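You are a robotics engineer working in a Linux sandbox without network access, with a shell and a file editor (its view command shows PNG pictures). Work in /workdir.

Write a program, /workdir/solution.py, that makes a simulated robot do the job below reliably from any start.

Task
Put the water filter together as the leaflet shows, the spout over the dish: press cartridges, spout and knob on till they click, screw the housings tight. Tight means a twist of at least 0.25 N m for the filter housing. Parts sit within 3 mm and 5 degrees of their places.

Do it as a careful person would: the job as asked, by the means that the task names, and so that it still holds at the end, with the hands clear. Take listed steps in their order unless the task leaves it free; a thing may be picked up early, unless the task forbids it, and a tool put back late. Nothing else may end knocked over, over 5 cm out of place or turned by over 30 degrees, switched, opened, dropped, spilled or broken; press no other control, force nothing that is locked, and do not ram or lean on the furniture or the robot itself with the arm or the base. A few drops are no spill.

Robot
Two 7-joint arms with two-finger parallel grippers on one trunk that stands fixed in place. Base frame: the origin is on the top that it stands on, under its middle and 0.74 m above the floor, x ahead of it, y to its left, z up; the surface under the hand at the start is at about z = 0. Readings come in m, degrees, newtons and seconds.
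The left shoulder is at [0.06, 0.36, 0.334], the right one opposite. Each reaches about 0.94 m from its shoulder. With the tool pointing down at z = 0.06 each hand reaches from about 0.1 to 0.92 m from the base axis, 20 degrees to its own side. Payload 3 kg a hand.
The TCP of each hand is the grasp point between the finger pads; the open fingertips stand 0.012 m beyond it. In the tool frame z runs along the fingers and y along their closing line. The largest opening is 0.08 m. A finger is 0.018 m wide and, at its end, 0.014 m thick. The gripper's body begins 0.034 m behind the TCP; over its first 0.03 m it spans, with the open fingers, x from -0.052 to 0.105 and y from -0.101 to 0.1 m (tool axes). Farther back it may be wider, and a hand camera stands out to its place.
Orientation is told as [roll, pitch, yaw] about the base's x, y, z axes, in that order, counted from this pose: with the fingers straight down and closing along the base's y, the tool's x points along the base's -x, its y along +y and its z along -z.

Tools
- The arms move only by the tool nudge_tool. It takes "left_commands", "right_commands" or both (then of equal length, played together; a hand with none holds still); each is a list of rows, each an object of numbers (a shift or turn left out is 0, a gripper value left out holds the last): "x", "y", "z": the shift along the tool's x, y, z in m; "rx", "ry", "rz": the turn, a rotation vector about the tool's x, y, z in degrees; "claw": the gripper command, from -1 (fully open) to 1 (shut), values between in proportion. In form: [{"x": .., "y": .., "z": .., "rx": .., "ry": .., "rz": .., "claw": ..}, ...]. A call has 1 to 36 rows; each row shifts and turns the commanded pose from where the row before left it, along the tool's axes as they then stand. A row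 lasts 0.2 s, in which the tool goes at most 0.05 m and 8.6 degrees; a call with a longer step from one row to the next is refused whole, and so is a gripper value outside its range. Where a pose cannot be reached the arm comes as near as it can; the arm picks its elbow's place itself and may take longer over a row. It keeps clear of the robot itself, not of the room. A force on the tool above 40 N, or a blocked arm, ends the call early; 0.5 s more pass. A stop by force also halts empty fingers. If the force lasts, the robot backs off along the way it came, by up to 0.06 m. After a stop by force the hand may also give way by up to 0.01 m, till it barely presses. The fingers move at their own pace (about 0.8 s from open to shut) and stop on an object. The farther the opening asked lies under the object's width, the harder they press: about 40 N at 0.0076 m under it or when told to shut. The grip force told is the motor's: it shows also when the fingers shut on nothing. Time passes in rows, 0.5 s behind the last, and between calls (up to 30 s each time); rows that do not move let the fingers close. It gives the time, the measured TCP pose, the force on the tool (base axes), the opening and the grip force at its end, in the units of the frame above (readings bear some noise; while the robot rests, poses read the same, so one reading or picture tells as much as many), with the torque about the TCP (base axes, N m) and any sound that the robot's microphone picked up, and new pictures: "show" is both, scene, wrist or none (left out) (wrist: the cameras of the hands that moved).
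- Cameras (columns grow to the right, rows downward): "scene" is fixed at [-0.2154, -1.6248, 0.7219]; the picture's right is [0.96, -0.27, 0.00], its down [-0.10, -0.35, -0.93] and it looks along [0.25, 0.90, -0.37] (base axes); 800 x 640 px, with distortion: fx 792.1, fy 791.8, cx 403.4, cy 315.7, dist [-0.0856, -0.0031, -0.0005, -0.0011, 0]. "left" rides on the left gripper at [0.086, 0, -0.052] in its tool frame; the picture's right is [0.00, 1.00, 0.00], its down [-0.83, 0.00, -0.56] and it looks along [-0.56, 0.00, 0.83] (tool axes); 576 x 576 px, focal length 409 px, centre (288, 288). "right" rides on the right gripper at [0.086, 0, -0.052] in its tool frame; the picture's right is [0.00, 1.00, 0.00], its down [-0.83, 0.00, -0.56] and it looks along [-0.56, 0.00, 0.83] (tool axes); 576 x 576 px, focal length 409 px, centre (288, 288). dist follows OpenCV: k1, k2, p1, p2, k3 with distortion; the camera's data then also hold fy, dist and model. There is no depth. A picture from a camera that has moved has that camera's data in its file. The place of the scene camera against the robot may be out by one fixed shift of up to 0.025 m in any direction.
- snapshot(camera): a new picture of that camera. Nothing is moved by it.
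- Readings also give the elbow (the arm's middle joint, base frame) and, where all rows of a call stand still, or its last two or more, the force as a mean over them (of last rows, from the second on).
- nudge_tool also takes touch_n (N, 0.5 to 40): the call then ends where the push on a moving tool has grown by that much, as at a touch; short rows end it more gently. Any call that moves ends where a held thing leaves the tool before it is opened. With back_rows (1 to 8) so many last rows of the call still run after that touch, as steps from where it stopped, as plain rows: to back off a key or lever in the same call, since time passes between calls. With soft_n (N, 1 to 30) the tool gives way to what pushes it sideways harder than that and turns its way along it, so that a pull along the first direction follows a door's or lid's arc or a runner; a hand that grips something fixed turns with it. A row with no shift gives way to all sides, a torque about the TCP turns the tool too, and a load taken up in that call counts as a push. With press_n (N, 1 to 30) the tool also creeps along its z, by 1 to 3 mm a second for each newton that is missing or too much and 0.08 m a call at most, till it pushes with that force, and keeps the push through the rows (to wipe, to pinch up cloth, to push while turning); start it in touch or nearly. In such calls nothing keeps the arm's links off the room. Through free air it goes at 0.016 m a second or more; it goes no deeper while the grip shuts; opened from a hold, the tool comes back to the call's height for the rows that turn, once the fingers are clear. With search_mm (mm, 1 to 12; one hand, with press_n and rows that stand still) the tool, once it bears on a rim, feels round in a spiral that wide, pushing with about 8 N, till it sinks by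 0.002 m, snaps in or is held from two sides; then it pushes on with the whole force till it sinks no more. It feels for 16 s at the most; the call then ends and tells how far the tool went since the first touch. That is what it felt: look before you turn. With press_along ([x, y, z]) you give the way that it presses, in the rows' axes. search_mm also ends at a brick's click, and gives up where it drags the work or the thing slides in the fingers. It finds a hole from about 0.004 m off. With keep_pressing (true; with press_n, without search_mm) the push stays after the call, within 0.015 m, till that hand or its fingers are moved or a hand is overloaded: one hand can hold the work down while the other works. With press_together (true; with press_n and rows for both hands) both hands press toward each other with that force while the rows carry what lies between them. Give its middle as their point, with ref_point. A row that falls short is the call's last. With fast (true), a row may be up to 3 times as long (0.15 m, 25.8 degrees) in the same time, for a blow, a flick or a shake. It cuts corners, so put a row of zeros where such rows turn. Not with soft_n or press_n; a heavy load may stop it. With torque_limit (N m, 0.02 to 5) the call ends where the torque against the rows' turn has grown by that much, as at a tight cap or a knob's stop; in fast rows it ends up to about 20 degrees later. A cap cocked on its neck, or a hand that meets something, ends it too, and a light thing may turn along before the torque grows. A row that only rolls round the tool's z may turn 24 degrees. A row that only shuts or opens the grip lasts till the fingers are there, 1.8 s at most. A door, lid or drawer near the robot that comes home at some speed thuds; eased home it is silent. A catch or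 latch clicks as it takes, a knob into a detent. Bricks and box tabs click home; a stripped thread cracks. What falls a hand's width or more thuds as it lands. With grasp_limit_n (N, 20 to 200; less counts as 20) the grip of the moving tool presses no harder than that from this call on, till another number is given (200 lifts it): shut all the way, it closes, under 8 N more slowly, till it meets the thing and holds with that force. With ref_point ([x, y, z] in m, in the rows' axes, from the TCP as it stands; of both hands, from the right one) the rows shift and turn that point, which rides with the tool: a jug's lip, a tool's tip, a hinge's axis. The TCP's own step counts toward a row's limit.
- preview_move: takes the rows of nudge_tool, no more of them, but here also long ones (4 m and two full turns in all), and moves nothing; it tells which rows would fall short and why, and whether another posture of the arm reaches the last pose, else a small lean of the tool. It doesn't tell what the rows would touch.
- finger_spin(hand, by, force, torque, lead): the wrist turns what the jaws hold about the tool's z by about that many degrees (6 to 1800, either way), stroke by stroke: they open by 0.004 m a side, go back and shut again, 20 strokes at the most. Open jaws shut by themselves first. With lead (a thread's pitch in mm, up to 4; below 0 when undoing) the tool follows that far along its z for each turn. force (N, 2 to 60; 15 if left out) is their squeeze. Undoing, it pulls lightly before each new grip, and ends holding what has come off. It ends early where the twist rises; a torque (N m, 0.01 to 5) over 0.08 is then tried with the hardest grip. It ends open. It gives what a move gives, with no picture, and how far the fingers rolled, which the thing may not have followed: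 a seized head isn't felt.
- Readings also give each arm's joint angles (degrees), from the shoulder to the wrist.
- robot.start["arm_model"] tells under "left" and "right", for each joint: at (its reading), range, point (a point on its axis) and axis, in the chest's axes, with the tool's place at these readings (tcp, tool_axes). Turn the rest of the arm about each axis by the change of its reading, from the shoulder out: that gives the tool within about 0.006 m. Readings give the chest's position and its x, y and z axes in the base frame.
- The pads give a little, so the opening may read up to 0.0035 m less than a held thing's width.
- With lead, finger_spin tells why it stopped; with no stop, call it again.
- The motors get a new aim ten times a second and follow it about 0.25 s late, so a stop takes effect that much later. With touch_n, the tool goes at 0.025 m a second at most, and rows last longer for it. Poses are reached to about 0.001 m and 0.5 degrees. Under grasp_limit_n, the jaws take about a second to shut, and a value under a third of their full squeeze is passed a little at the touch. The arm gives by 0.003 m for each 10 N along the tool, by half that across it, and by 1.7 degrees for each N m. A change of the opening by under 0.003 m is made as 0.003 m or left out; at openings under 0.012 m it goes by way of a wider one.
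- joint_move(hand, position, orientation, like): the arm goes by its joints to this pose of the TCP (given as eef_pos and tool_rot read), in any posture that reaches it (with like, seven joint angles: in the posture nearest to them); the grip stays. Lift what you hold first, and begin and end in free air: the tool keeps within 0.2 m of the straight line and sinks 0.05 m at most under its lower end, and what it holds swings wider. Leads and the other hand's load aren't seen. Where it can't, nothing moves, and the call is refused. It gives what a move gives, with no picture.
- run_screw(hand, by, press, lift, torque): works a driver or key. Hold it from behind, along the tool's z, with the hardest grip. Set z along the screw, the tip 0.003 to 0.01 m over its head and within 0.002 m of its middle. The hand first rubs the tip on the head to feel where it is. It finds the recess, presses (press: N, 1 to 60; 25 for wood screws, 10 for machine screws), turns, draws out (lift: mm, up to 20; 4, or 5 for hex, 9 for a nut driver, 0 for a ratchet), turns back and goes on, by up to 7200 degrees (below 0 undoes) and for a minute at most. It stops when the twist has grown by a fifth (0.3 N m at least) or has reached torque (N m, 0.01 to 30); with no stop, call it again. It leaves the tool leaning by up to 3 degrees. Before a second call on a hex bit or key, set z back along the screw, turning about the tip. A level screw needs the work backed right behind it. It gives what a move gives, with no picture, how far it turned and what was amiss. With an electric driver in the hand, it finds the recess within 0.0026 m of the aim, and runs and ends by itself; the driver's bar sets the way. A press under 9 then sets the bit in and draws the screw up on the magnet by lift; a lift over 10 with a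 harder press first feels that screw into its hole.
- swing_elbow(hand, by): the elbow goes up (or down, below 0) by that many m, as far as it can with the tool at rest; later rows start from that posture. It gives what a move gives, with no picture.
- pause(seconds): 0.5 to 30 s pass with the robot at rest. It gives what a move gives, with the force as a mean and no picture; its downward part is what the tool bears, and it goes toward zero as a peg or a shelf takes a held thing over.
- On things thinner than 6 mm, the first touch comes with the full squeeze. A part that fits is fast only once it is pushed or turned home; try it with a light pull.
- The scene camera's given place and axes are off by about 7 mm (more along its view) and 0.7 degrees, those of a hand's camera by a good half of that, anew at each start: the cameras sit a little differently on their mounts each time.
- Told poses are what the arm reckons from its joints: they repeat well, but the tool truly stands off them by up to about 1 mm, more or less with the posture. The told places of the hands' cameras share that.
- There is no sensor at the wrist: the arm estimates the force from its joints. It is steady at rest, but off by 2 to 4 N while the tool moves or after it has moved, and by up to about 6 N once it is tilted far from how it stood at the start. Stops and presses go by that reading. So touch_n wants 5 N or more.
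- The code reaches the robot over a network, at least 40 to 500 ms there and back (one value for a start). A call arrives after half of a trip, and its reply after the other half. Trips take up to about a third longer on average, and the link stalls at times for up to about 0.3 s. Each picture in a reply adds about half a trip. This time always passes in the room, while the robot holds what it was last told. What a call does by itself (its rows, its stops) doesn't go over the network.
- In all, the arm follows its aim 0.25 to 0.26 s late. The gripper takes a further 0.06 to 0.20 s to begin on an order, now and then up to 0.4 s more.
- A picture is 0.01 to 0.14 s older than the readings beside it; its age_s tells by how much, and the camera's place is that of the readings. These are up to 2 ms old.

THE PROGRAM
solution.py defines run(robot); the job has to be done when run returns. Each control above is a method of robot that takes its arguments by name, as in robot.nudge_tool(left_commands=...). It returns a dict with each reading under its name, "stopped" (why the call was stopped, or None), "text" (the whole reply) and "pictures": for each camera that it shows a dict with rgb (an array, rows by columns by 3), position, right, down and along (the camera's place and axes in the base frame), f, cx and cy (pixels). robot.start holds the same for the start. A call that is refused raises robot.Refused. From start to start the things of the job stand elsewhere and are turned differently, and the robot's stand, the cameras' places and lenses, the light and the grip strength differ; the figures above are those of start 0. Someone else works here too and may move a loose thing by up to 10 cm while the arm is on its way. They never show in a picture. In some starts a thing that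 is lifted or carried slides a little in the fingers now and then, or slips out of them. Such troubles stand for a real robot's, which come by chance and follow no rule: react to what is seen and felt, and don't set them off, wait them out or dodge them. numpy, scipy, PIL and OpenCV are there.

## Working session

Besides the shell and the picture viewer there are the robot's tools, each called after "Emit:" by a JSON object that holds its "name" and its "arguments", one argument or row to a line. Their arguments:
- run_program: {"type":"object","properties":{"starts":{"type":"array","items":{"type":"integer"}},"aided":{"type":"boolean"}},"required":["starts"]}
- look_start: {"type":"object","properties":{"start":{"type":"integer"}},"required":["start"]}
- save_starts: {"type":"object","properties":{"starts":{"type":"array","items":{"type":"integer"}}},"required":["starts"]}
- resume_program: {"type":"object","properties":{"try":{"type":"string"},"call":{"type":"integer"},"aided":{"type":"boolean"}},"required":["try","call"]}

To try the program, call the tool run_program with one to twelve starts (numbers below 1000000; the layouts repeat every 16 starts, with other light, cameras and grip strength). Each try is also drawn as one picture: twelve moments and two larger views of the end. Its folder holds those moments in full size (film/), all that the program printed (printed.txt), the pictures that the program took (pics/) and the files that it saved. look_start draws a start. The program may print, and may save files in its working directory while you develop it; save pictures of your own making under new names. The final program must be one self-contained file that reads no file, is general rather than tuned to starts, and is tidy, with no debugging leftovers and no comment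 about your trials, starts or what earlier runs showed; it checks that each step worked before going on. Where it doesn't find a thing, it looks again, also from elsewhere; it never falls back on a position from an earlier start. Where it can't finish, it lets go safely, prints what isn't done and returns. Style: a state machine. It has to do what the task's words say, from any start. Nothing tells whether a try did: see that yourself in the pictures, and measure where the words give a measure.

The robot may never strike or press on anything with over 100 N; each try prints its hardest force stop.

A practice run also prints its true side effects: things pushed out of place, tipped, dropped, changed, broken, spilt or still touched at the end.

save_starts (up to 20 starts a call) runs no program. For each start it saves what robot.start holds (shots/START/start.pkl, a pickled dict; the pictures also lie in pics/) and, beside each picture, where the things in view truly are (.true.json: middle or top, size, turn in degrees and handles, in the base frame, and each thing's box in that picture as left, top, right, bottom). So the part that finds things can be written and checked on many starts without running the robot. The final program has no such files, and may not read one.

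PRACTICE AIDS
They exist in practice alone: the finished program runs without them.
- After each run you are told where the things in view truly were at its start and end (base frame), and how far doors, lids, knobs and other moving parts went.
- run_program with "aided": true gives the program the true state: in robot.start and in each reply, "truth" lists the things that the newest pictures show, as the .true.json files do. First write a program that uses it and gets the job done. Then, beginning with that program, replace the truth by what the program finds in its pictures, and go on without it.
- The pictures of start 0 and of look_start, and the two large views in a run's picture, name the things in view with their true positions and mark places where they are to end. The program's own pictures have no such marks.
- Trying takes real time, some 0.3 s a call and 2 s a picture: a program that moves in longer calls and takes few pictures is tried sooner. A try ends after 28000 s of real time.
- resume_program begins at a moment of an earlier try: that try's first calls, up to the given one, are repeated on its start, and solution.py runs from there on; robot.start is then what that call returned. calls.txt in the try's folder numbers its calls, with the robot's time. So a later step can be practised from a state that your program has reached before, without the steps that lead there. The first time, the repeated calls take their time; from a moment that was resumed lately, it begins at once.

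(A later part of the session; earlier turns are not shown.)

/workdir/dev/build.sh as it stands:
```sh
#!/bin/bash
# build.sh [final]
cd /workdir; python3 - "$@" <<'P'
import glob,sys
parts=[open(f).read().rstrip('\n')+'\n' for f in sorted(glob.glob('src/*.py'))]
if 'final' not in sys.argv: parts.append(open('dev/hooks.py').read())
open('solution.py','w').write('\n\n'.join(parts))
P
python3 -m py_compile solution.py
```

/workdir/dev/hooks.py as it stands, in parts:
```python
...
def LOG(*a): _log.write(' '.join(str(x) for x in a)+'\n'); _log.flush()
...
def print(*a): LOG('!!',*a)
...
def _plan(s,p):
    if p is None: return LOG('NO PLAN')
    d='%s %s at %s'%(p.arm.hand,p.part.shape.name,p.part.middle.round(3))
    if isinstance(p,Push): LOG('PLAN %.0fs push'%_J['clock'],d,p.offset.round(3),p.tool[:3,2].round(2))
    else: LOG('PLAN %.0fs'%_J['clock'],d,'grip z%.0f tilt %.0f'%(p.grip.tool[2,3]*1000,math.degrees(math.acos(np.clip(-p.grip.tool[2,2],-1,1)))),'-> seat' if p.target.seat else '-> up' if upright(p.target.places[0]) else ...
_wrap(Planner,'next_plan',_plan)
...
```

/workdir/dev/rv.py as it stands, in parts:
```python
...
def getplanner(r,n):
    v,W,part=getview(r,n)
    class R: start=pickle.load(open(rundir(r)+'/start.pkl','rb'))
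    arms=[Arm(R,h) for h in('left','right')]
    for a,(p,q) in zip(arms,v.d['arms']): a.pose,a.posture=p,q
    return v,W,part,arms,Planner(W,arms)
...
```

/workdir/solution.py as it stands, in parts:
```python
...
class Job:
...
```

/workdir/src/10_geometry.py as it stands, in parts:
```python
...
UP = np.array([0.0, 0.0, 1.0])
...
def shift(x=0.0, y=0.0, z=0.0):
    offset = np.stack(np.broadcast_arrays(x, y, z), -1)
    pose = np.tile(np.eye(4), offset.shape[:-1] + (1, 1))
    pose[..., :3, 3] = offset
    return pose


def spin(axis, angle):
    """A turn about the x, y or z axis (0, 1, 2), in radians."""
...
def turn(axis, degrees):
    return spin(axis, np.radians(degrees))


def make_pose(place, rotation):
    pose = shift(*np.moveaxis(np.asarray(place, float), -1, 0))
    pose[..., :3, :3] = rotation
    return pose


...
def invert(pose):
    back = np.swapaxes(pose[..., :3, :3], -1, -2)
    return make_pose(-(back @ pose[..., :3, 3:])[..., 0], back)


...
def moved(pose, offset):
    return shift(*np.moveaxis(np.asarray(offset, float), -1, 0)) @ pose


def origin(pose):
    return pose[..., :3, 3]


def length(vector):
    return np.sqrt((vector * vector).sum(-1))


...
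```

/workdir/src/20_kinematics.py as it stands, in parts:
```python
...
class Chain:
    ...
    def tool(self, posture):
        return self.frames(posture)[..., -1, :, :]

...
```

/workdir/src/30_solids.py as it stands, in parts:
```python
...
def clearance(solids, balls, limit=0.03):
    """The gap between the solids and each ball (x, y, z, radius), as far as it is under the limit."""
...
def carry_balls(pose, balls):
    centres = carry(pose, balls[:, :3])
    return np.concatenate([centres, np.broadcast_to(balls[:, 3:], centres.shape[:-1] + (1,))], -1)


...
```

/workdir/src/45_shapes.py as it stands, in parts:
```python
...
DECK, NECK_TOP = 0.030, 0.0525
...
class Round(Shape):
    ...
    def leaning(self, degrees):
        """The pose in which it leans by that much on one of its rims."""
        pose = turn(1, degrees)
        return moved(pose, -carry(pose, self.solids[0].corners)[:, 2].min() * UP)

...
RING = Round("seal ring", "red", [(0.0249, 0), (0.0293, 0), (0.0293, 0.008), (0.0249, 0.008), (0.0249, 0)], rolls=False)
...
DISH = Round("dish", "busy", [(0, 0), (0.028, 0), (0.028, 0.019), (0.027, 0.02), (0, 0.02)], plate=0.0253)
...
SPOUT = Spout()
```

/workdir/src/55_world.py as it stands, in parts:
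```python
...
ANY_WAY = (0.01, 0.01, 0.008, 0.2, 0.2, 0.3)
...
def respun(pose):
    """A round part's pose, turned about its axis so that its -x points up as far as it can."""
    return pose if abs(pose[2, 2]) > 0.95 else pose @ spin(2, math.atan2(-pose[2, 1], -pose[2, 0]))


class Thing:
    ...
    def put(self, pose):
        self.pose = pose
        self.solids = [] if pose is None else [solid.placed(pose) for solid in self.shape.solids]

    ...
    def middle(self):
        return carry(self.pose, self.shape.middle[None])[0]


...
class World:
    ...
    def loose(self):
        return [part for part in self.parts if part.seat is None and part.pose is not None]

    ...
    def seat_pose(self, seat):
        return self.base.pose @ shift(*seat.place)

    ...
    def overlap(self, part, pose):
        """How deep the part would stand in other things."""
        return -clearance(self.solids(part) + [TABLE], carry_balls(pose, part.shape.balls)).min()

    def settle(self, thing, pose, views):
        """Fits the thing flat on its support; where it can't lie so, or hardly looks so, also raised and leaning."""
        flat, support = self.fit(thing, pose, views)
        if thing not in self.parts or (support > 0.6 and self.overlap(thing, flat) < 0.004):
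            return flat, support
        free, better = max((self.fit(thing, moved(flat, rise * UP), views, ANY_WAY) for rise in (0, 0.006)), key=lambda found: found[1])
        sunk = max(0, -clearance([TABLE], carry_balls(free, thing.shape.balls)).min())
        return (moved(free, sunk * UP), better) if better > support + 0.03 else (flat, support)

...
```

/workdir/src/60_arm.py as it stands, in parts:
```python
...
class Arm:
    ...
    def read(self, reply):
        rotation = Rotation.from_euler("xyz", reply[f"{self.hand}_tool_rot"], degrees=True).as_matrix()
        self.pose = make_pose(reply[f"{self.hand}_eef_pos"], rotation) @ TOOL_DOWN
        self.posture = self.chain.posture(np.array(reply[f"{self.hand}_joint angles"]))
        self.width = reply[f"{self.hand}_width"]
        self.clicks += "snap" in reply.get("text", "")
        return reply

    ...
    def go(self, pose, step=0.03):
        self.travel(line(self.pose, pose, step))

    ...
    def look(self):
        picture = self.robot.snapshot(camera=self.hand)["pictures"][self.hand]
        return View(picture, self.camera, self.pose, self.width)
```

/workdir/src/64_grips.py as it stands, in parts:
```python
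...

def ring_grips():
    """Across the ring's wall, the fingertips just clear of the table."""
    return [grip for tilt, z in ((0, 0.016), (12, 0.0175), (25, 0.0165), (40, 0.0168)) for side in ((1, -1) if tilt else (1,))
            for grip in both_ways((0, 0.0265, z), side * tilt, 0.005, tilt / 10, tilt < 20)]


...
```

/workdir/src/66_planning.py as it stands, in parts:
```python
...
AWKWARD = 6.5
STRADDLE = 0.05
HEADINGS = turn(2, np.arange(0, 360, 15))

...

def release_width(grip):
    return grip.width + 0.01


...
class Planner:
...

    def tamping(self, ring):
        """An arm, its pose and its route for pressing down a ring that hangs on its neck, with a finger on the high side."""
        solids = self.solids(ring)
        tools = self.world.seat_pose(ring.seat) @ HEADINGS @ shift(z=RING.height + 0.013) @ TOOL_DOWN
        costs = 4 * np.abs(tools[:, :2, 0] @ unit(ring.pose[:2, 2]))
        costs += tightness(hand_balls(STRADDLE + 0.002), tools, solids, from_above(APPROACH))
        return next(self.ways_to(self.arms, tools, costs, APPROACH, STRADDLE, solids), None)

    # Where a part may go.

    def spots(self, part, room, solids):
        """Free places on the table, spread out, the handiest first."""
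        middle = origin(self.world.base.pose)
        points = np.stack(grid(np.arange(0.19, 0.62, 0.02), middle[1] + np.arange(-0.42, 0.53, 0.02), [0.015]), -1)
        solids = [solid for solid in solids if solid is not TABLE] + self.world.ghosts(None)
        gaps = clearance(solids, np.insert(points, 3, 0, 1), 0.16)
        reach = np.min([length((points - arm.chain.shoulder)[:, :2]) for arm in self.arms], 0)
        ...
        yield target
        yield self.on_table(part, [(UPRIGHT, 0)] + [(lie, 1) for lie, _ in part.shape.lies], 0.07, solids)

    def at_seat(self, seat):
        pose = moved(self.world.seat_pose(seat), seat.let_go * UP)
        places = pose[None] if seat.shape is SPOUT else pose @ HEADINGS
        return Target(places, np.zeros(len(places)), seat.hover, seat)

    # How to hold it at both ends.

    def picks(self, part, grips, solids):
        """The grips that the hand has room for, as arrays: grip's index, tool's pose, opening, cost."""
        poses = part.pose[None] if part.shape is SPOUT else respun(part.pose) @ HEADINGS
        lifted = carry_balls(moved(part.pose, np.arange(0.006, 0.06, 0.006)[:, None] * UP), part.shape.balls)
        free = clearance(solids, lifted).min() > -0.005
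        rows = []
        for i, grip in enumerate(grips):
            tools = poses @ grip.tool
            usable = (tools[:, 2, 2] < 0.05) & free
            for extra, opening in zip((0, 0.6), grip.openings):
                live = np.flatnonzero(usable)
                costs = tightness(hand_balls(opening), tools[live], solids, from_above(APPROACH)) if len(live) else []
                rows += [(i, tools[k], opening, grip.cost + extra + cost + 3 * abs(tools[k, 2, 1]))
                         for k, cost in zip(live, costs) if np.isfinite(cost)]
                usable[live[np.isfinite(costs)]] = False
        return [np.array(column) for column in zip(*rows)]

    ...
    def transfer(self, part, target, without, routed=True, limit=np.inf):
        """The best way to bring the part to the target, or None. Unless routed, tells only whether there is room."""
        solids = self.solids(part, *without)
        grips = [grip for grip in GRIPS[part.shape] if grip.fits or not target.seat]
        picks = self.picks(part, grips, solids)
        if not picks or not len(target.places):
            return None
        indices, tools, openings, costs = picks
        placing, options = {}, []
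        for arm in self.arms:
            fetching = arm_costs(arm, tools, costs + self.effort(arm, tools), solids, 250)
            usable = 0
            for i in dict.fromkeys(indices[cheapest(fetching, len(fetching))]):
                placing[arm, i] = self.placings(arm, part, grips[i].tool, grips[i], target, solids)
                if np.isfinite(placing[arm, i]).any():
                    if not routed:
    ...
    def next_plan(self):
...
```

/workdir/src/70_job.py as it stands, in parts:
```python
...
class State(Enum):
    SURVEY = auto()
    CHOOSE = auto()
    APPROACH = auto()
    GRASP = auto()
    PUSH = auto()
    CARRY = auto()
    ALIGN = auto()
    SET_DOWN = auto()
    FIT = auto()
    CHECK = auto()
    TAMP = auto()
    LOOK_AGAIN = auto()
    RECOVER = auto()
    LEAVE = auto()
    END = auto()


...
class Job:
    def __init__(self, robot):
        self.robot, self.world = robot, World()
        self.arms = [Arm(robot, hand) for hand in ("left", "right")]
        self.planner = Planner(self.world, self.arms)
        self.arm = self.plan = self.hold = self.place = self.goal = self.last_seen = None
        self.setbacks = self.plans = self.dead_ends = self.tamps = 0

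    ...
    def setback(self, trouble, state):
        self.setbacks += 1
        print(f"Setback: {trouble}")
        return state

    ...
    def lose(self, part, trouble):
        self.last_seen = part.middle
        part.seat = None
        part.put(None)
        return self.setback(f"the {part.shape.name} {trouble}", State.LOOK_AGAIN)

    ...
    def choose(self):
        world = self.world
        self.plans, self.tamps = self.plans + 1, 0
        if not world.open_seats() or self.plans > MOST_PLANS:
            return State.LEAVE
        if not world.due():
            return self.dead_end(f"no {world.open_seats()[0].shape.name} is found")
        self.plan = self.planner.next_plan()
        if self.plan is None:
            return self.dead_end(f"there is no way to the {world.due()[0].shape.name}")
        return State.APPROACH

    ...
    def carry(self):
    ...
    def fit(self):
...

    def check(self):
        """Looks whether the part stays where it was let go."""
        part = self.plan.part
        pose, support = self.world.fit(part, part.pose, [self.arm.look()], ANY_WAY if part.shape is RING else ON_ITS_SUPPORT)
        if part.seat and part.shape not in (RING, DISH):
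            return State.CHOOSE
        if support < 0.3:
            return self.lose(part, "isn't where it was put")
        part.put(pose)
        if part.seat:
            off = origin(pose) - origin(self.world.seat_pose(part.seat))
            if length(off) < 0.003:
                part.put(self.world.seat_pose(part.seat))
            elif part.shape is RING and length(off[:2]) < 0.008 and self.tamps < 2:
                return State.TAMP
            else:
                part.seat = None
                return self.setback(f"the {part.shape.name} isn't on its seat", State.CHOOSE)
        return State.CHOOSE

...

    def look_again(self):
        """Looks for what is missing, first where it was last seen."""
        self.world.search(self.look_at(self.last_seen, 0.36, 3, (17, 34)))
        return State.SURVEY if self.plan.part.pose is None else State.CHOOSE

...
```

```bash
cd /workdir && cat src/50_finding.py dev/rv.py; ls runs | tail; cat runs/020_start1/log.txt | head -60
```

```text
# ---------------------------------------------------------------------------
# Finding things.
# ---------------------------------------------------------------------------
def brightness(view, hidden):
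    """How much brighter each pixel is than the table round it, as a logarithm."""
    grey = view.channel(GREY)
    table = np.where(hidden, np.median(grey[~hidden]) if not hidden.all() else 128, grey)
    small = cv2.resize(np.clip(table, 0, 255).astype(np.uint8), None, fx=0.125, fy=0.125, interpolation=cv2.INTER_AREA)
    window = 2 * int(np.clip(0.012 * view.focal / origin(view.pose)[2], 8, 30)) + 1
    around = cv2.medianBlur(np.pad(small, window, "reflect"), window)[window:-window, window:-window]
    return np.log((grey + 8) / (cv2.resize(around.astype(np.float32), grey.shape[::-1]) + 8))


def cue_map(view, cue, hidden):
    """How much each pixel looks like a thing of the given look, from 0 to 1."""
    red, green, blue = np.moveaxis(view.balanced / (view.channel(GREY)[..., None] + 10), -1, 0)
    tint = np.maximum(np.maximum(red, green), blue) - np.minimum(np.minimum(red, green), blue)
    if cue == "red":
        return ramp(red - np.maximum(green, blue), 0.3, 0.6)
    if cue == "green":
        return ramp(green - np.maximum(red, blue), 0.12, 0.3)
    if cue == "blue":
        return ramp(blue - red, 0.25, 0.45) * ramp(blue - green, 0.05, 0.15)
    if cue == "wood":
        return ramp(green - blue, 0.12, 0.25) * ramp(red - green, 0.6, 0.45) * ramp(red - green, 0, 0.1)
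    plain = ramp(tint, 0.4, 0.25)
    if cue == "white":
        return ramp(brightness(view, hidden), 0.15, 0.35) * plain
    if cue == "black":
        return ramp(brightness(view, hidden), -0.2, -0.5) * plain
    return view.channel(RIPPLE) / 100 * plain


class Search:
    """Looks for shapes over a part of the table, leaving out the pixels of solids that are known."""

    def __init__(self, views, solids, low, high, cell=0.003):
        self.views, self.cell = views, cell
        self.xs, self.ys = (np.arange(a, b, cell, dtype=np.float32) for a, b in zip(low, high))
        self.hidden = [(view.paint(solids, 3) | view.finger_mask) > 0 for view in views]
        self.cues, self.layers = {}, {}

    def cue(self, name):
        if name not in self.cues:
            self.cues[name] = [cue_map(view, name, hidden).astype(np.float32)
                               for view, hidden in zip(self.views, self.hidden)]
        return self.cues[name]

    def layer(self, name, height):
        """A map of the level plane at that height: how well the views agree that the look is there."""
        if (name, height) not in self.layers:
            total = 0
            plane = np.array([[0, self.cell, self.xs[0]], [self.cell, 0, self.ys[0]], [0, 0, height], [0, 0, 1]])
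            for view, image, hidden in zip(self.views, self.cue(name), self.hidden):
                lens = np.array([[view.focal, 0, view.centre[0]], [0, view.focal, view.centre[1]], [0, 0, 1]])
                warp = lens @ invert(view.pose)[:3] @ plane
                pair = cv2.warpPerspective(np.dstack([image * ~hidden, ~hidden]), warp, (len(self.ys), len(self.xs)),
                                           flags=cv2.INTER_LINEAR | cv2.WARP_INVERSE_MAP)
                depth = warp[2, 0] * np.arange(len(self.ys)) + warp[2, 1] * np.arange(len(self.xs))[:, None] + warp[2, 2]
                total = total + pair * (depth > 0.03)[..., None]
            self.layers[name, height] = np.pad(total[..., 0] / (total[..., 1] + 0.1), self.border)
        return self.layers[name, height]

    @property
    def border(self):
        return int(0.36 / self.cell)

    def guesses(self, shape, lie, headings, count):
        """The best places for the shape lying this way, as (score, pose)."""
        inside, outside = shape.probes(lie)
        weights = np.repeat(np.float32([1 / len(inside), -1 / len(outside)]), [len(inside), len(outside)])
        points = np.vstack([inside, outside])
        layers = [self.layer(shape.cue, round(z / 0.008) * 0.008) for z in points[:, 2]]
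        best = np.full((len(self.xs), len(self.ys)), -1, np.float32)
        best_heading = np.zeros_like(best)
        for heading in headings:
            score = np.zeros_like(best)
            cells = np.round(carry(turn(2, heading), points)[:, :2] / self.cell).astype(int) + self.border
            for layer, (i, j), weight in zip(layers, cells, weights):
                score += weight * layer[i:i + len(self.xs), j:j + len(self.ys)]
            best_heading[score > best] = heading
            best = np.maximum(best, score)
        found = []
        for _ in range(count):
            i, j = np.unravel_index(best.argmax(), best.shape)
            found.append((float(best[i, j]), shift(float(self.xs[i]), float(self.ys[j])) @ turn(2, best_heading[i, j]) @ lie))
            cv2.circle(best, (int(j), int(i)), int(0.025 / self.cell), -1, -1)
        return found


def calibrate(views, base, solids):
    """Fits the base's pose and the cameras' errors to the base's edges. Returns the pose and the share borne out."""
    cameras = list({view.camera: None for view in views})
    rough = not all(camera.calibrated for camera in cameras)
    freedom = np.array([0.1, 0.1, 1e-5, 1e-5, 1e-5, 0.3] + ([0.005] * 3 + [0.01] * 3) * len(cameras))
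    motion, start = np.zeros(len(freedom)), base
    for k, camera in enumerate(cameras, 1):
        motion[6 * k:6 * k + 6] = [*origin(camera.error), *turn_between(np.eye(4), camera.error)]
    for reach in (40, 40, 12, 5, 3, 2, 2) if rough else (10, 6, 4, 3, 2, 2):
        matrix = np.diag(1 / freedom ** 2)
        pull, borne, total = -matrix @ motion, 0, 0
        blockers = solids + [solid.placed(base) for solid in BASE.solids]
        for view in views:
            slip = best_slip(view, BASE, base, reach) if reach > 10 else np.zeros(2)
            edges = find_edges(view, BASE, base, blockers, 4 if reach > 10 else reach, slip)
            if len(edges.points) < (110 if reach > 10 else 40):
                continue
            k = cameras.index(view.camera) + 1
            rows = np.zeros((len(edges.points), len(motion)))
            rows[:, :6], rows[:, 6 * k:6 * k + 6] = edges.rows(base), -edges.rows(view.pose)
            weights = edges.weights(reach) / (4 if reach <= 10 else 100)
            matrix += rows.T @ (rows * weights[:, None])
            pull += rows.T @ (edges.offsets * weights)
            borne, total = borne + (edges.found * (np.abs(edges.offsets) < 1.2)).sum(), total + len(edges.points)
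        motion += np.linalg.solve(matrix, pull)
        base = start @ small_motion(motion[:6])
        for k, camera in enumerate(cameras, 1):
            camera.error = small_motion(motion[6 * k:6 * k + 6])
    for camera in cameras:
        camera.calibrated = True
    return base, borne / max(total, 100)
import sys; sys.path.insert(0,'/workdir/dev')
from lib import *
import pickle
def rundir(r): return glob.glob(f'/workdir/runs/{r}*')[0]
def getview(r,n):
    d=pickle.load(open(rundir(r)+'/view%03d.pkl'%n,'rb')); p=dict(d['pic']); p['rgb']=cv2.imdecode(p['rgb'],cv2.IMREAD_COLOR)
    c=Camera(); c.error=d['error']; c.calibrated=True; v=View(p,c,d['tool'],d['width']); v.d=d
    W=World()
    for t,P,k in zip(W.things,d['things'],d['seats']): t.put(P); t.seat=None if k is None else W.seats[k]
    part=None if d['part'] is None else W.things[d['part']]
    if d['hold'] is not None: part.put(d['tool']@invert(d['hold']))
    return v,W,part
def getplanner(r,n):
    v,W,part=getview(r,n)
    class R: start=pickle.load(open(rundir(r)+'/start.pkl','rb'))
    arms=[Arm(R,h) for h in('left','right')]
    for a,(p,q) in zip(arms,v.d['arms']): a.pose,a.posture=p,q
    return v,W,part,arms,Planner(W,arms)
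def dots(v,shape,pose,solids,im,col=(0,255,255)):
    for q in visible_outline(v,shape,pose,solids)[1]: cv2.circle(im,tuple(np.round(q*16).astype(int)),12,col,-1,cv2.LINE_AA,4)
if __name__=='__main__':
    ims=[]
    for a in sys.argv[2:]:
        r,n=a.split(':') if ':' in a else (sys.argv[1],a); v,W,part=getview(r,int(n)); im=v.rgb[...,::-1].copy()
        if part is not None and part.pose is not None: dots(v,part.shape,part.pose,W.solids(part),im)
        im=cv2.flip(im,-1) if 0 else im; cv2.putText(im,n+' '+v.d['state'],(5,20),0,0.7,(0,0,255),2); ims.append(im)
    tile(ims,3 if len(ims)!=4 else 2)
017_start26
017_start27
017_start28
017_start29
017_start30
017_start31
018_start3
019_start1
020_start1
020_start4
SURVEY
   orient housi -0.63
SURVEYED ['white', 'black', 'green'] missing [] base (410.1 29.9 -0.0) ['(1.6 3.8 2.2)', '(-2.2 -0.4 -2.4)']
PLAN 122s left seal ring at [0.292 0.124 0.004] grip z16 tilt 0 -> seat
   v21 fit seal  d(0.1 -0.4 0.0) rot[-0.  0.  0.] sup 1.00 truth-fit (-0.2 0.7 -0.0)
   width 0.0050
   v22 fit seal  d(-0.4 -0.2 0.6) rot[ 0.3 -0.3 -0. ] sup 0.98 truth-fit (0.9 0.3 -0.1)
   v22 fit base d(0.1 -0.0 0.1) rot[0. 0. 0.] sup 0.98 
   feel off (-0.1 0.7 2.6)
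!! Setback: the seal ring doesn't go onto its seat
RECOVER
   v23 fit seal  d(0.1 0.4 -0.2) rot[ 0.3 -0.1  0. ] sup 0.98 truth-fit (0.3 1.0 0.0)
   v23 fit base d(0.3 -0.2 0.3) rot[0. 0. 0.] sup 0.88 
   feel off (0.6 -0.4 1.7)
   v24 fit seal  d(2.7 -0.6 15.2) rot[ 8.2 25.6 -0. ] sup 0.95 truth-fit (0.1 -0.3 -0.2)
   feel off (0.2 -0.7 2.8)
   v25 fit seal  d(2.6 -0.5 15.0) rot[ 6.7 25.8 -0.1] sup 0.95 truth-fit (0.2 -0.3 -1.0)
   feel off (0.1 -0.8 6.5)
   v26 fit seal  d(2.9 -0.6 15.1) rot[ 5.2 25.6 -0.2] sup 0.96 truth-fit (-0.1 -0.3 -0.1)
!! Setback: the seal ring isn't on its seat
PLAN 169s left seal ring at [0.156 0.012 0.004] grip z16 tilt 0 -> seat
   v27 fit seal  d(0.4 -0.5 0.0) rot[-0.  0. -0.] sup 0.99 truth-fit (0.2 0.5 -0.0)
   width 0.0050
   v28 fit seal  d(-0.0 -0.4 -0.4) rot[ 0.2 -0.2  0. ] sup 0.98 truth-fit (0.4 0.9 0.2)
   v28 fit base d(0.1 -0.3 0.3) rot[-0.  0.  0.] sup 0.89 
   feel off (-0.1 -1.1 2.5)
!! Setback: the seal ring doesn't go onto its seat
RECOVER
   v29 fit seal  d(0.1 -0.4 0.2) rot[ 0.3  0.3 -0. ] sup 0.98 truth-fit (0.4 0.6 -0.2)
   v29 fit base d(-0.4 -0.2 0.0) rot[0. 0. 0.] sup 0.87 
   feel off (0.0 -0.1 -0.6)
   v30 fit seal  d(0.6 0.2 1.4) rot[-0.8 -0.1  0. ] sup 0.95 truth-fit (0.3 -0.1 -1.4)
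PLAN 200s right seal ring at [0.121 0.113 0.004] grip z16 tilt 0 -> seat
   v31 fit seal  d(0.7 -0.2 0.0) rot[-0.  0. -0.] sup 0.99 truth-fit (-0.5 -0.5 -0.0)
   width 0.0050
   v32 fit seal  d(-0.8 0.9 0.1) rot[-0.2 -1.   0. ] sup 0.86 truth-fit (0.4 -0.5 0.5)
   v32 fit base d(-0.4 -0.0 -0.0) rot[ 0.  0. -0.] sup 0.85 
   feel off (-0.2 0.0 8.5)
!! Setback: the seal ring doesn't go onto its seat
RECOVER
   v33 fit seal  d(1.1 -0.9 -3.1) rot[-1.6 -1.6 -0.1] sup 0.86 truth-fit (0.6 0.4 -0.6)
   v33 fit base d(-0.3 0.0 -0.4) rot[0. 0. 0.] sup 0.78 
   feel off (-0.7 0.0 9.7)
!! Setback: the seal ring doesn't go onto its seat
RECOVER
   v34 fit seal  d(0.2 -0.0 -0.1) rot[-1.   0.9 -0. ] sup 0.93 truth-fit (-0.1 0.1 -0.7)
   feel off (0.4 0.9 7.7)
   v35 fit seal  d(0.3 2.0 -0.1) rot[ 0.5 -0.1  0. ] sup 0.98 truth-fit (-0.3 -0.8 0.1)
PLAN 263s right seal ring at [0.27  0.112 0.004] grip z16 tilt 0 -> seat
   v36 fit seal  d(-0.1 -0.1 -0.0) rot[-0.  -0.  -0.7] sup 0.97 truth-fit (-0.2 -0.7 0.1)
   width 0.0050
   v37 fit seal  d(0.2 -0.3 -0.8) rot[ 0.2 -0.2  0. ] sup 0.97 truth-fit (0.8 0.5 0.2)
   v37 fit base d(-0.1 0.2 -0.0) rot[-0.  0.  0.] sup 0.90 
   feel off (0.7 0.9 7.6)
!! Setback: the seal ring doesn't go onto its seat
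RECOVER
   v38 fit seal  d(1.0 1.0 -2.8) rot[ 1.7 -2.2  0.1] sup 0.98 truth-fit (-1.4 -0.8 -0.8)
   feel off (0.6 0.4 7.8)
   v39 fit seal  d(-0.4 0.2 0.3) rot[-0.1  0.  -0. ] sup 0.99 truth-fit (0.4 -0.0 -0.3)
PLAN 300s left seal ring at [0.27  0.11  0.004] grip z16 tilt 0 -> seat
```

```bash
cd /workdir && head -70 runs/020_start4/log.txt; ls runs/020_start4 | head -20; cat runs/020_start4/printed.txt | tail -20
```

```text
SURVEY
SURVEYED ['white', 'black', 'green'] missing [] base (359.5 -19.9 -0.0) ['(-0.4 0.0 -0.1)', '(-1.3 1.1 8.4)']
PLAN 118s left seal ring at [0.455 0.069 0.004] grip z16 tilt 0 -> seat
   v21 fit seal  d(-0.5 0.4 0.0) rot[ 0.  0. -0.] sup 0.99 truth-fit (0.4 -0.9 -0.0)
   width 0.0053
   v22 fit seal  d(-0.8 -0.2 -0.4) rot[ 0.4 -0.5 -0. ] sup 0.96 truth-fit (0.5 -0.3 -0.6)
   v22 fit base d(0.2 -0.2 0.5) rot[-0.  0.  0.] sup 0.90 
   feel off (0.9 0.6 2.3)
!! Setback: the seal ring doesn't go onto its seat
RECOVER
   v23 fit seal  d(0.1 -0.3 0.0) rot[ 0.3 -0.1  0. ] sup 0.97 truth-fit (0.6 -0.8 -0.4)
   v23 fit base d(0.4 0.3 0.3) rot[ 0.  0. -0.] sup 0.95 
   feel off (0.8 0.0 0.8)
   v24 fit seal  d(1.9 -1.7 15.1) rot[21.5 13.4  0.1] sup 0.99 truth-fit (-0.4 -0.4 -1.1)
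   feel off (-0.5 1.2 9.9)
   v25 fit seal  d(0.7 -1.6 14.1) rot[20.7  7.1  0. ] sup 0.95 truth-fit (0.8 -0.5 -0.1)
   feel off (-0.4 1.6 6.1)
   v26 fit seal  d(0.8 -0.8 13.2) rot[17.2  6.3  0.1] sup 0.96 truth-fit (-0.3 -0.3 -0.2)
!! Setback: the seal ring isn't on its seat
PLAN 169s left seal ring at [0.184 0.001 0.004] grip z16 tilt 0 -> seat
   v27 fit seal  d(0.9 0.2 0.0) rot[ 0.  0. -0.] sup 0.97 truth-fit (0.4 0.0 -0.0)
   width 0.0000
!! Setback: the seal ring isn't in the fingers
RECOVER
LOOK_AGAIN
PLAN 209s right seal ring at [ 0.148 -0.038  0.004] grip z16 tilt 0 -> seat
   v31 fit seal  d(-0.2 -0.3 0.0) rot[ 0.  0. -0.] sup 0.95 truth-fit (0.4 0.2 -0.0)
   width 0.0053
   v32 fit seal  d(0.0 0.6 -0.0) rot[-0.3 -0.8 -0. ] sup 0.95 truth-fit (1.3 0.9 0.3)
   v32 fit base d(0.1 -0.3 0.1) rot[0. 0. 0.] sup 0.93 
   feel off (0.1 0.8 1.7)
   v33 fit seal  d(-2.4 4.0 8.9) rot[-23.9  -2.9   0.1] sup 0.68 truth-fit (2.9 -1.1 6.1)
   feel off (0.4 -0.1 1.7)
   v34 fit seal  d(-0.6 3.4 13.4) rot[-27.6   1.   -0.1] sup 0.69 truth-fit (1.1 0.4 1.6)
   feel off (0.1 0.6 1.7)
   v35 fit seal  d(-1.8 3.5 11.0) rot[-26.1  -0.4   0.1] sup 0.67 truth-fit (2.3 0.4 4.0)
!! Setback: the seal ring isn't on its seat
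PLAN 252s left seal ring at [ 0.075 -0.099  0.004] grip z16 tilt 0 -> seat
   v36 fit seal  d(1.2 0.5 0.0) rot[ 0.  0. -0.] sup 0.99 truth-fit (0.3 0.2 -0.0)
   width 0.0053
   v37 fit seal  d(-0.3 0.4 -0.2) rot[-0.4 -0.3  0. ] sup 0.82 truth-fit (0.2 -0.5 -0.2)
   v37 fit base d(0.2 0.3 -0.0) rot[ 0.  0. -0.] sup 0.95 
   feel off (0.1 -0.8 8.9)
!! Setback: the seal ring doesn't go onto its seat
RECOVER
   v38 fit seal  d(0.9 -1.0 -3.3) rot[-2.2 -0.1 -0.1] sup 0.90 truth-fit (-0.0 -0.9 -1.5)
   v38 fit base d(0.1 0.4 0.2) rot[ 0.  0. -0.] sup 0.92 
   feel off (0.4 -0.6 10.6)
!! Setback: the seal ring doesn't go onto its seat
RECOVER
   v39 fit seal  d(-0.2 0.3 0.3) rot[-1.2 -0.2 -0. ] sup 0.95 truth-fit (0.0 -0.0 -1.6)
   feel off (0.1 -0.2 7.7)
   v40 fit seal  d(-0.5 -0.5 0.9) rot[-0.1  0.3 -0. ] sup 0.99 truth-fit (0.5 0.4 -0.9)
PLAN 312s left seal ring at [ 0.19  -0.     0.005] grip z16 tilt 0 -> seat
   v41 fit seal  d(0.5 0.2 -0.0) rot[-0.  -0.   0.9] sup 0.99 truth-fit (-0.0 0.2 -0.9)
   width 0.0053
   v42 fit seal  d(-1.2 -0.3 0.9) rot[ 0.3 -0.3 -0. ] sup 0.97 truth-fit (0.1 -0.2 -0.5)
   v42 fit base d(0.3 0.3 0.3) rot[ 0.  0. -0.] sup 0.89 
   feel off (-0.1 0.6 0.8)
   v43 fit seal  d(1.8 -0.8 15.2) rot[ 1.7  5.  -0. ] sup 0.60 truth-fit (-0.4 -1.3 3.8)
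   v44 fit seal  d(0.5 -0.4 4.3) rot[11.3  0.4 -2.3] sup 0.59 truth-fit (-0.9 -0.9 -0.5)
   v45 fit seal  d(-0.3 -0.3 0.3) rot[ 1.2 -1.3 -0.9] sup 0.78 truth-fit (-0.6 -0.6 -0.8)
!! Setback: the seal ring isn't on its seat
PLAN 335s left seal ring at [0.37  0.034 0.054] grip z16 tilt 0 -> seat
   v46 fit seal  d(-0.4 0.1 -0.0) rot[ 0.   0.  -0.2] sup 0.78 truth-fit (-0.2 -0.8 -0.8)
   width 0.0053
   v47 fit seal  d(-0.2 -0.1 0.9) rot[-0.1 -0.3  0. ] sup 0.95 truth-fit (-0.7 -0.5 0.7)
   v47 fit base d(0.1 -0.1 -0.4) rot[ 0.  0. -0.] sup 0.75 
   feel off (0.7 0.7 0.1)
   v48 fit seal  d(-2.7 0.5 18.2) rot[12.4 -4.4 -0.1] sup 0.62 truth-fit (3.1 -0.6 -0.2)
calls.txt
film
film.png
log.txt
pics
printed.txt
solution.py
start.pkl
view001.pkl
view002.pkl
view003.pkl
view004.pkl
view005.pkl
view006.pkl
view007.pkl
view008.pkl
view009.pkl
view010.pkl
view011.pkl
view012.pkl
setbacks 13 open 12
```

```bash
cd /workdir && python3 - <<'P'
import re
def sub(f,a,b,n=1):
    s=open(f).read(); assert s.count(a)>=1,(f,a); open(f,'w').write(s.replace(a,b) if n==0 else s.replace(a,b,n))
# planner: no tamping; leaning rings; blocked seats
s=open('src/66_planning.py').read()
i=s.index('    def tamping('); j=s.index('    # Where a part may go.')
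s=s[:i]+s[j:]; s=s.replace('STRADDLE = 0.05\n','')
open('src/66_planning.py','w').write(s)
sub('src/66_planning.py','''        poses = part.pose[None] if part.shape is SPOUT else respun(part.pose) @ HEADINGS
''','''        poses = grip_frames(part)
''')
sub('src/66_planning.py','''def release_width(grip):''','''def grip_frames(part):
    """The poses of the part that its grips may refer to. A leaning ring is taken at its high side, where the fingers level it."""
    if part.shape is SPOUT:
        return part.pose[None]
    frames = respun(part.pose) @ HEADINGS
    if part.shape is not RING or not 0.5 < part.pose[2, 2] < 0.985:
        return frames
    walls = frames @ shift(0, *RING_WALL)
    walls = walls[np.argsort(-walls[:, 2, 3])[:3]]
    return make_pose(origin(walls) - 0.001 * UP, spin(2, np.arctan2(-walls[:, 0, 1], walls[:, 1, 1]))[:, :3, :3]) @ invert(shift(0, *RING_WALL))


def release_width(grip):''')
sub('src/66_planning.py','''        if not picks or not len(target.places):
            return None
''','''        if not picks or not len(target.places) or target.seat and self.taken(part, target, without):
            return None
''')
sub('src/66_planning.py','''    # How to hold it at both ends.
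''','''    def taken(self, part, target, without):
        """Whether another loose part lies in the way down to the seat."""
        solids = [solid for other in self.world.loose() if other is not part and other not in without for solid in other.solids]
        poses = moved(target.places[0], np.linspace(-target.seat.let_go, target.hover, 8)[:, None] * UP)
        return clearance(solids, carry_balls(poses, part.shape.balls)).min() < 0

    # How to hold it at both ends.
''')
sub('src/64_grips.py','''def ring_grips():''','''RING_WALL = (0.0265, 0.004)


def ring_grips():''')
sub('src/64_grips.py','(0, 0.0265, z)','(0, RING_WALL[0], z)')
# world: leaning starts
sub('src/55_world.py','''        if thing not in self.parts or (support > 0.6 and self.overlap(thing, flat) < 0.004):
            return flat, support
        free, better = max((self.fit(thing, moved(flat, rise * UP), views, ANY_WAY) for rise in (0, 0.006)), key=lambda found: found[1])
''','''        if thing not in self.parts or (support > (0.8 if thing.shape is RING else 0.6) and self.overlap(thing, flat) < 0.004):
            return flat, support
        starts = [moved(flat, rise * UP) for rise in (0, 0.006)]
        if thing.shape is RING:
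            starts += [moved(turn(2, heading) @ RING.leaning(25), origin(pose)) for heading in range(0, 360, 45)]
            starts.append(moved(pose, (NECK_TOP - DECK) * UP))
        free, better = max((self.fit(thing, start, views, ANY_WAY) for start in starts), key=lambda found: found[1])
''')
# job
s=open('src/70_job.py').read()
i=s.index('    def check('); j=s.index('    def look_again(')
s=s[:i]+'''    def check(self):
        """Looks whether the part stays where it was let go."""
        part, world = self.plan.part, self.world
        if part.seat and part.shape not in (RING, DISH):
            return State.CHOOSE
        pose, support = world.settle(part, part.pose, [self.arm.look()])
        if support < 0.3:
            return self.lose(part, "isn't where it was put")
        if part.seat and length(origin(pose) - origin(part.pose)) < 0.003 and pose[2, 2] > 0.996:
            return State.CHOOSE
        part.put(pose)
        if part.seat:
            part.seat = None
            return self.setback(f"the {part.shape.name} isn't on its seat", State.CHOOSE)
        return State.CHOOSE

'''+s[j:]
s=s.replace('    TAMP = auto()\n','').replace(' = self.dead_ends = self.tamps = 0',' = self.dead_ends = 0').replace('self.plans, self.tamps = self.plans + 1, 0','self.plans += 1')
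open('src/70_job.py','w').write(s)
P
dev/build.sh && python3 - <<'P'
import sys; sys.path.insert(0,'/workdir/dev')
from rv import *
import time
for r,n in (('020_start1',24),('020_start4',24),('020_start4',33),('020_start4',35),('020_start1',30),('020_start4',40)):
    v,W,part,arms,P=getplanner(r,n)
    start=W.seat_pose(part.seat); t=time.time()
    flat,s0=W.fit(part,start,[v]); pose,s=W.settle(part,start,[v])
    c=carry(pose,RING.middle[None])[0]; tr=min(v.d['truth'],key=lambda t: length(np.array(t['centre'])-c))
    print(r,n,'flat %.2f'%s0,'free %.2f'%s,'tilt %.0f'%np.degrees(np.arccos(pose[2,2])),((np.array(tr['centre'])-c)*1000).round(1),'%.1fs'%(time.time()-t))
    if pose[2,2]<0.98:
        part.seat=None; part.put(pose); p=P.next_plan(); print('   plan',p and (p.part is part,p.arm.hand,p.tool[:3,3].round(4),p.tool[:3,2].round(2),p.target.seat and p.target.seat.place))
P
```

```text
020_start1 24 flat 0.40 free 0.97 tilt 27 [ 0.  -0.2 -0. ] 0.1s
   plan (True, 'left', array([0.3985, 0.0912, 0.0721]), array([ 0.,  0., -1.]), (0.008, 0.055, 0.03))
020_start4 24 flat 0.57 free 0.99 tilt 25 [-0.4 -0.3 -1. ] 0.1s
   plan (True, 'left', array([0.3567, 0.0536, 0.0714]), array([ 0.,  0., -1.]), (0.008, 0.055, 0.03))
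020_start4 33 flat 0.29 free 0.95 tilt 27 [ 0.7 -0.2  0.2] 0.1s
   plan (True, 'right', array([ 0.3606, -0.0696,  0.0716]), array([ 0.,  0., -1.]), (0.008, -0.03, 0.03))
020_start4 35 flat 0.34 free 0.96 tilt 29 [0.7 0.7 0.2] 0.1s
   plan (True, 'right', array([ 0.3663, -0.0699,  0.0726]), array([ 0.,  0., -1.]), (0.008, -0.03, 0.03))
020_start1 30 flat 0.93 free 0.93 tilt 0 [0.3 0.3 0. ] 0.0sTraceback (most recent call last):
  File "<stdin>", line 6, in <module>
  File "/workdir/src/55_world.py", line 123, in seat_pose
    return self.base.pose @ shift(*seat.place)
                                   ^^^^^^^^^^
AttributeError: 'NoneType' object has no attribute 'place'
```

```bash
cd /workdir && cat > dev/build.sh <<'E'
#!/bin/bash
# build.sh [final | extra dev files...]
cd /workdir; python3 - "$@" <<'P'
import glob,sys
parts=[open(f).read().rstrip('\n')+'\n' for f in sorted(glob.glob('src/*.py'))]
if 'final' not in sys.argv: parts+=[open(f).read() for f in ['dev/hooks.py']+sys.argv[1:]]
open('solution.py','w').write('\n\n'.join(parts))
P
python3 -m py_compile solution.py
E
cat > dev/x_ringoff.py <<'E'
_fit0=Job.fit; _done=set()
def _fit1(self):
    p=self.plan.part
    if p.shape is RING and p not in _done:
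        _done.add(p); a=2.1*len(_done); self.goal=moved(self.goal,0.002*np.array([math.cos(a),math.sin(a),0])); self.plan.target.seat.entered=0.01; LOG('   INJECTED')
    return _fit0(self)
Job.fit=_fit1
E
dev/build.sh dev/x_ringoff.py
```

```text
(no output)
```

Emit:
{"name": "run_program", "arguments": {
  "starts": [1,4],
  "aided": true
}}

```text
start 1: the program ran to its end; ended at 485 s after 274 calls; force stops 0; side effects: none; picture: runs/021_start1/film.png
truly, at the start (base frame, m): seal ring middle [0.292, 0.124, 0.004], turned 83.0 degrees; seal ring middle [0.157, 0.012, 0.004], turned -34.0 degrees; drip dish middle [0.188, -0.243, 0.01], turned -17.0 degrees; sediment cartridge middle [0.362, 0.441, 0.017], turned -44.0 degrees; filter housing middle [0.54, 0.433, 0.028], turned 37.0 degrees; carbon cartridge middle [0.532, 0.186, 0.017], turned 49.0 degrees; filter housing middle [0.231, 0.337, 0.028], turned -122.0 degrees; mineral cartridge middle [0.513, 0.118, 0.017], turned -173.0 degrees; filter housing middle [0.407, 0.317, 0.028], turned 147.0 degrees; spout middle [0.441, -0.259, 0.016], turned 103.0 degrees; tap knob middle [0.274, 0.018, 0.013], turned 118.0 degrees; leaflet middle [0.669, 0.04, 0.133], turned -90.0 degrees
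truly, at the end (base frame, m): seal ring middle [0.418, 0.084, 0.034], turned 84.0 degrees; seal ring middle [0.418, 0.17, 0.034], turned 13.0 degrees; seal ring middle [0.418, 0.0, 0.046], turned -38.0 degrees; drip dish middle [0.188, -0.243, 0.01], turned -17.0 degrees; sediment cartridge middle [0.362, 0.441, 0.017], turned -44.0 degrees; filter housing middle [0.54, 0.433, 0.028], turned 37.0 degrees; carbon cartridge middle [0.532, 0.186, 0.017], turned 49.0 degrees; filter housing middle [0.231, 0.337, 0.028], turned -122.0 degrees; mineral cartridge middle [0.513, 0.118, 0.017], turned -173.0 degrees; filter housing middle [0.407, 0.317, 0.028], turned 147.0 degrees; spout middle [0.441, -0.259, 0.016], turned 103.0 degrees; tap knob middle [0.274, 0.018, 0.013], turned 118.0 degrees
setbacks 8 open 10

start 4: the program ran to its end; ended at 392 s after 218 calls; force stops 0; side effects: none; picture: runs/021_start4/film.png
truly, at the start (base frame, m): seal ring middle [0.455, 0.068, 0.004], turned 106.0 degrees; seal ring middle [0.185, 0.001, 0.004], turned -14.0 degrees; seal ring middle [0.076, -0.098, 0.004], turned -83.0 degrees; drip dish middle [0.197, -0.262, 0.01], turned -144.0 degrees; sediment cartridge middle [0.055, 0.145, 0.017], turned 159.0 degrees; filter housing middle [0.509, 0.282, 0.028], turned -11.0 degrees; carbon cartridge middle [0.368, 0.273, 0.017], turned 86.0 degrees; filter housing middle [0.242, 0.378, 0.028], turned -42.0 degrees; mineral cartridge middle [0.215, 0.109, 0.017], turned -16.0 degrees; filter housing middle [0.254, 0.257, 0.028], turned 151.0 degrees; spout middle [0.071, -0.201, 0.009], turned -19.0 degrees; tap knob middle [0.259, -0.062, 0.013], turned 118.0 degrees; leaflet middle [0.621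, -0.026, 0.133], turned -88.0 degrees; spout rest middle [0.35, -0.3, 0.014], turned -90.0 degrees
truly, at the end (base frame, m): seal ring middle [0.367, 0.035, 0.034], turned 108.0 degrees; seal ring middle [0.368, -0.05, 0.045], turned -15.0 degrees; seal ring middle [0.368, 0.12, 0.034], turned -94.0 degrees; drip dish middle [0.197, -0.262, 0.01], turned -144.0 degrees; sediment cartridge middle [0.055, 0.145, 0.017], turned 159.0 degrees; filter housing middle [0.509, 0.282, 0.028], turned -11.0 degrees; carbon cartridge middle [0.368, 0.273, 0.017], turned 86.0 degrees; filter housing middle [0.242, 0.378, 0.028], turned -42.0 degrees; mineral cartridge middle [0.215, 0.109, 0.017], turned -16.0 degrees; filter housing middle [0.254, 0.257, 0.028], turned 151.0 degrees; spout middle [0.071, -0.201, 0.009], turned -19.0 degrees; tap knob middle [0.259, -0.062, 0.013], turned 118.0 degrees
setbacks 5 open 10
```

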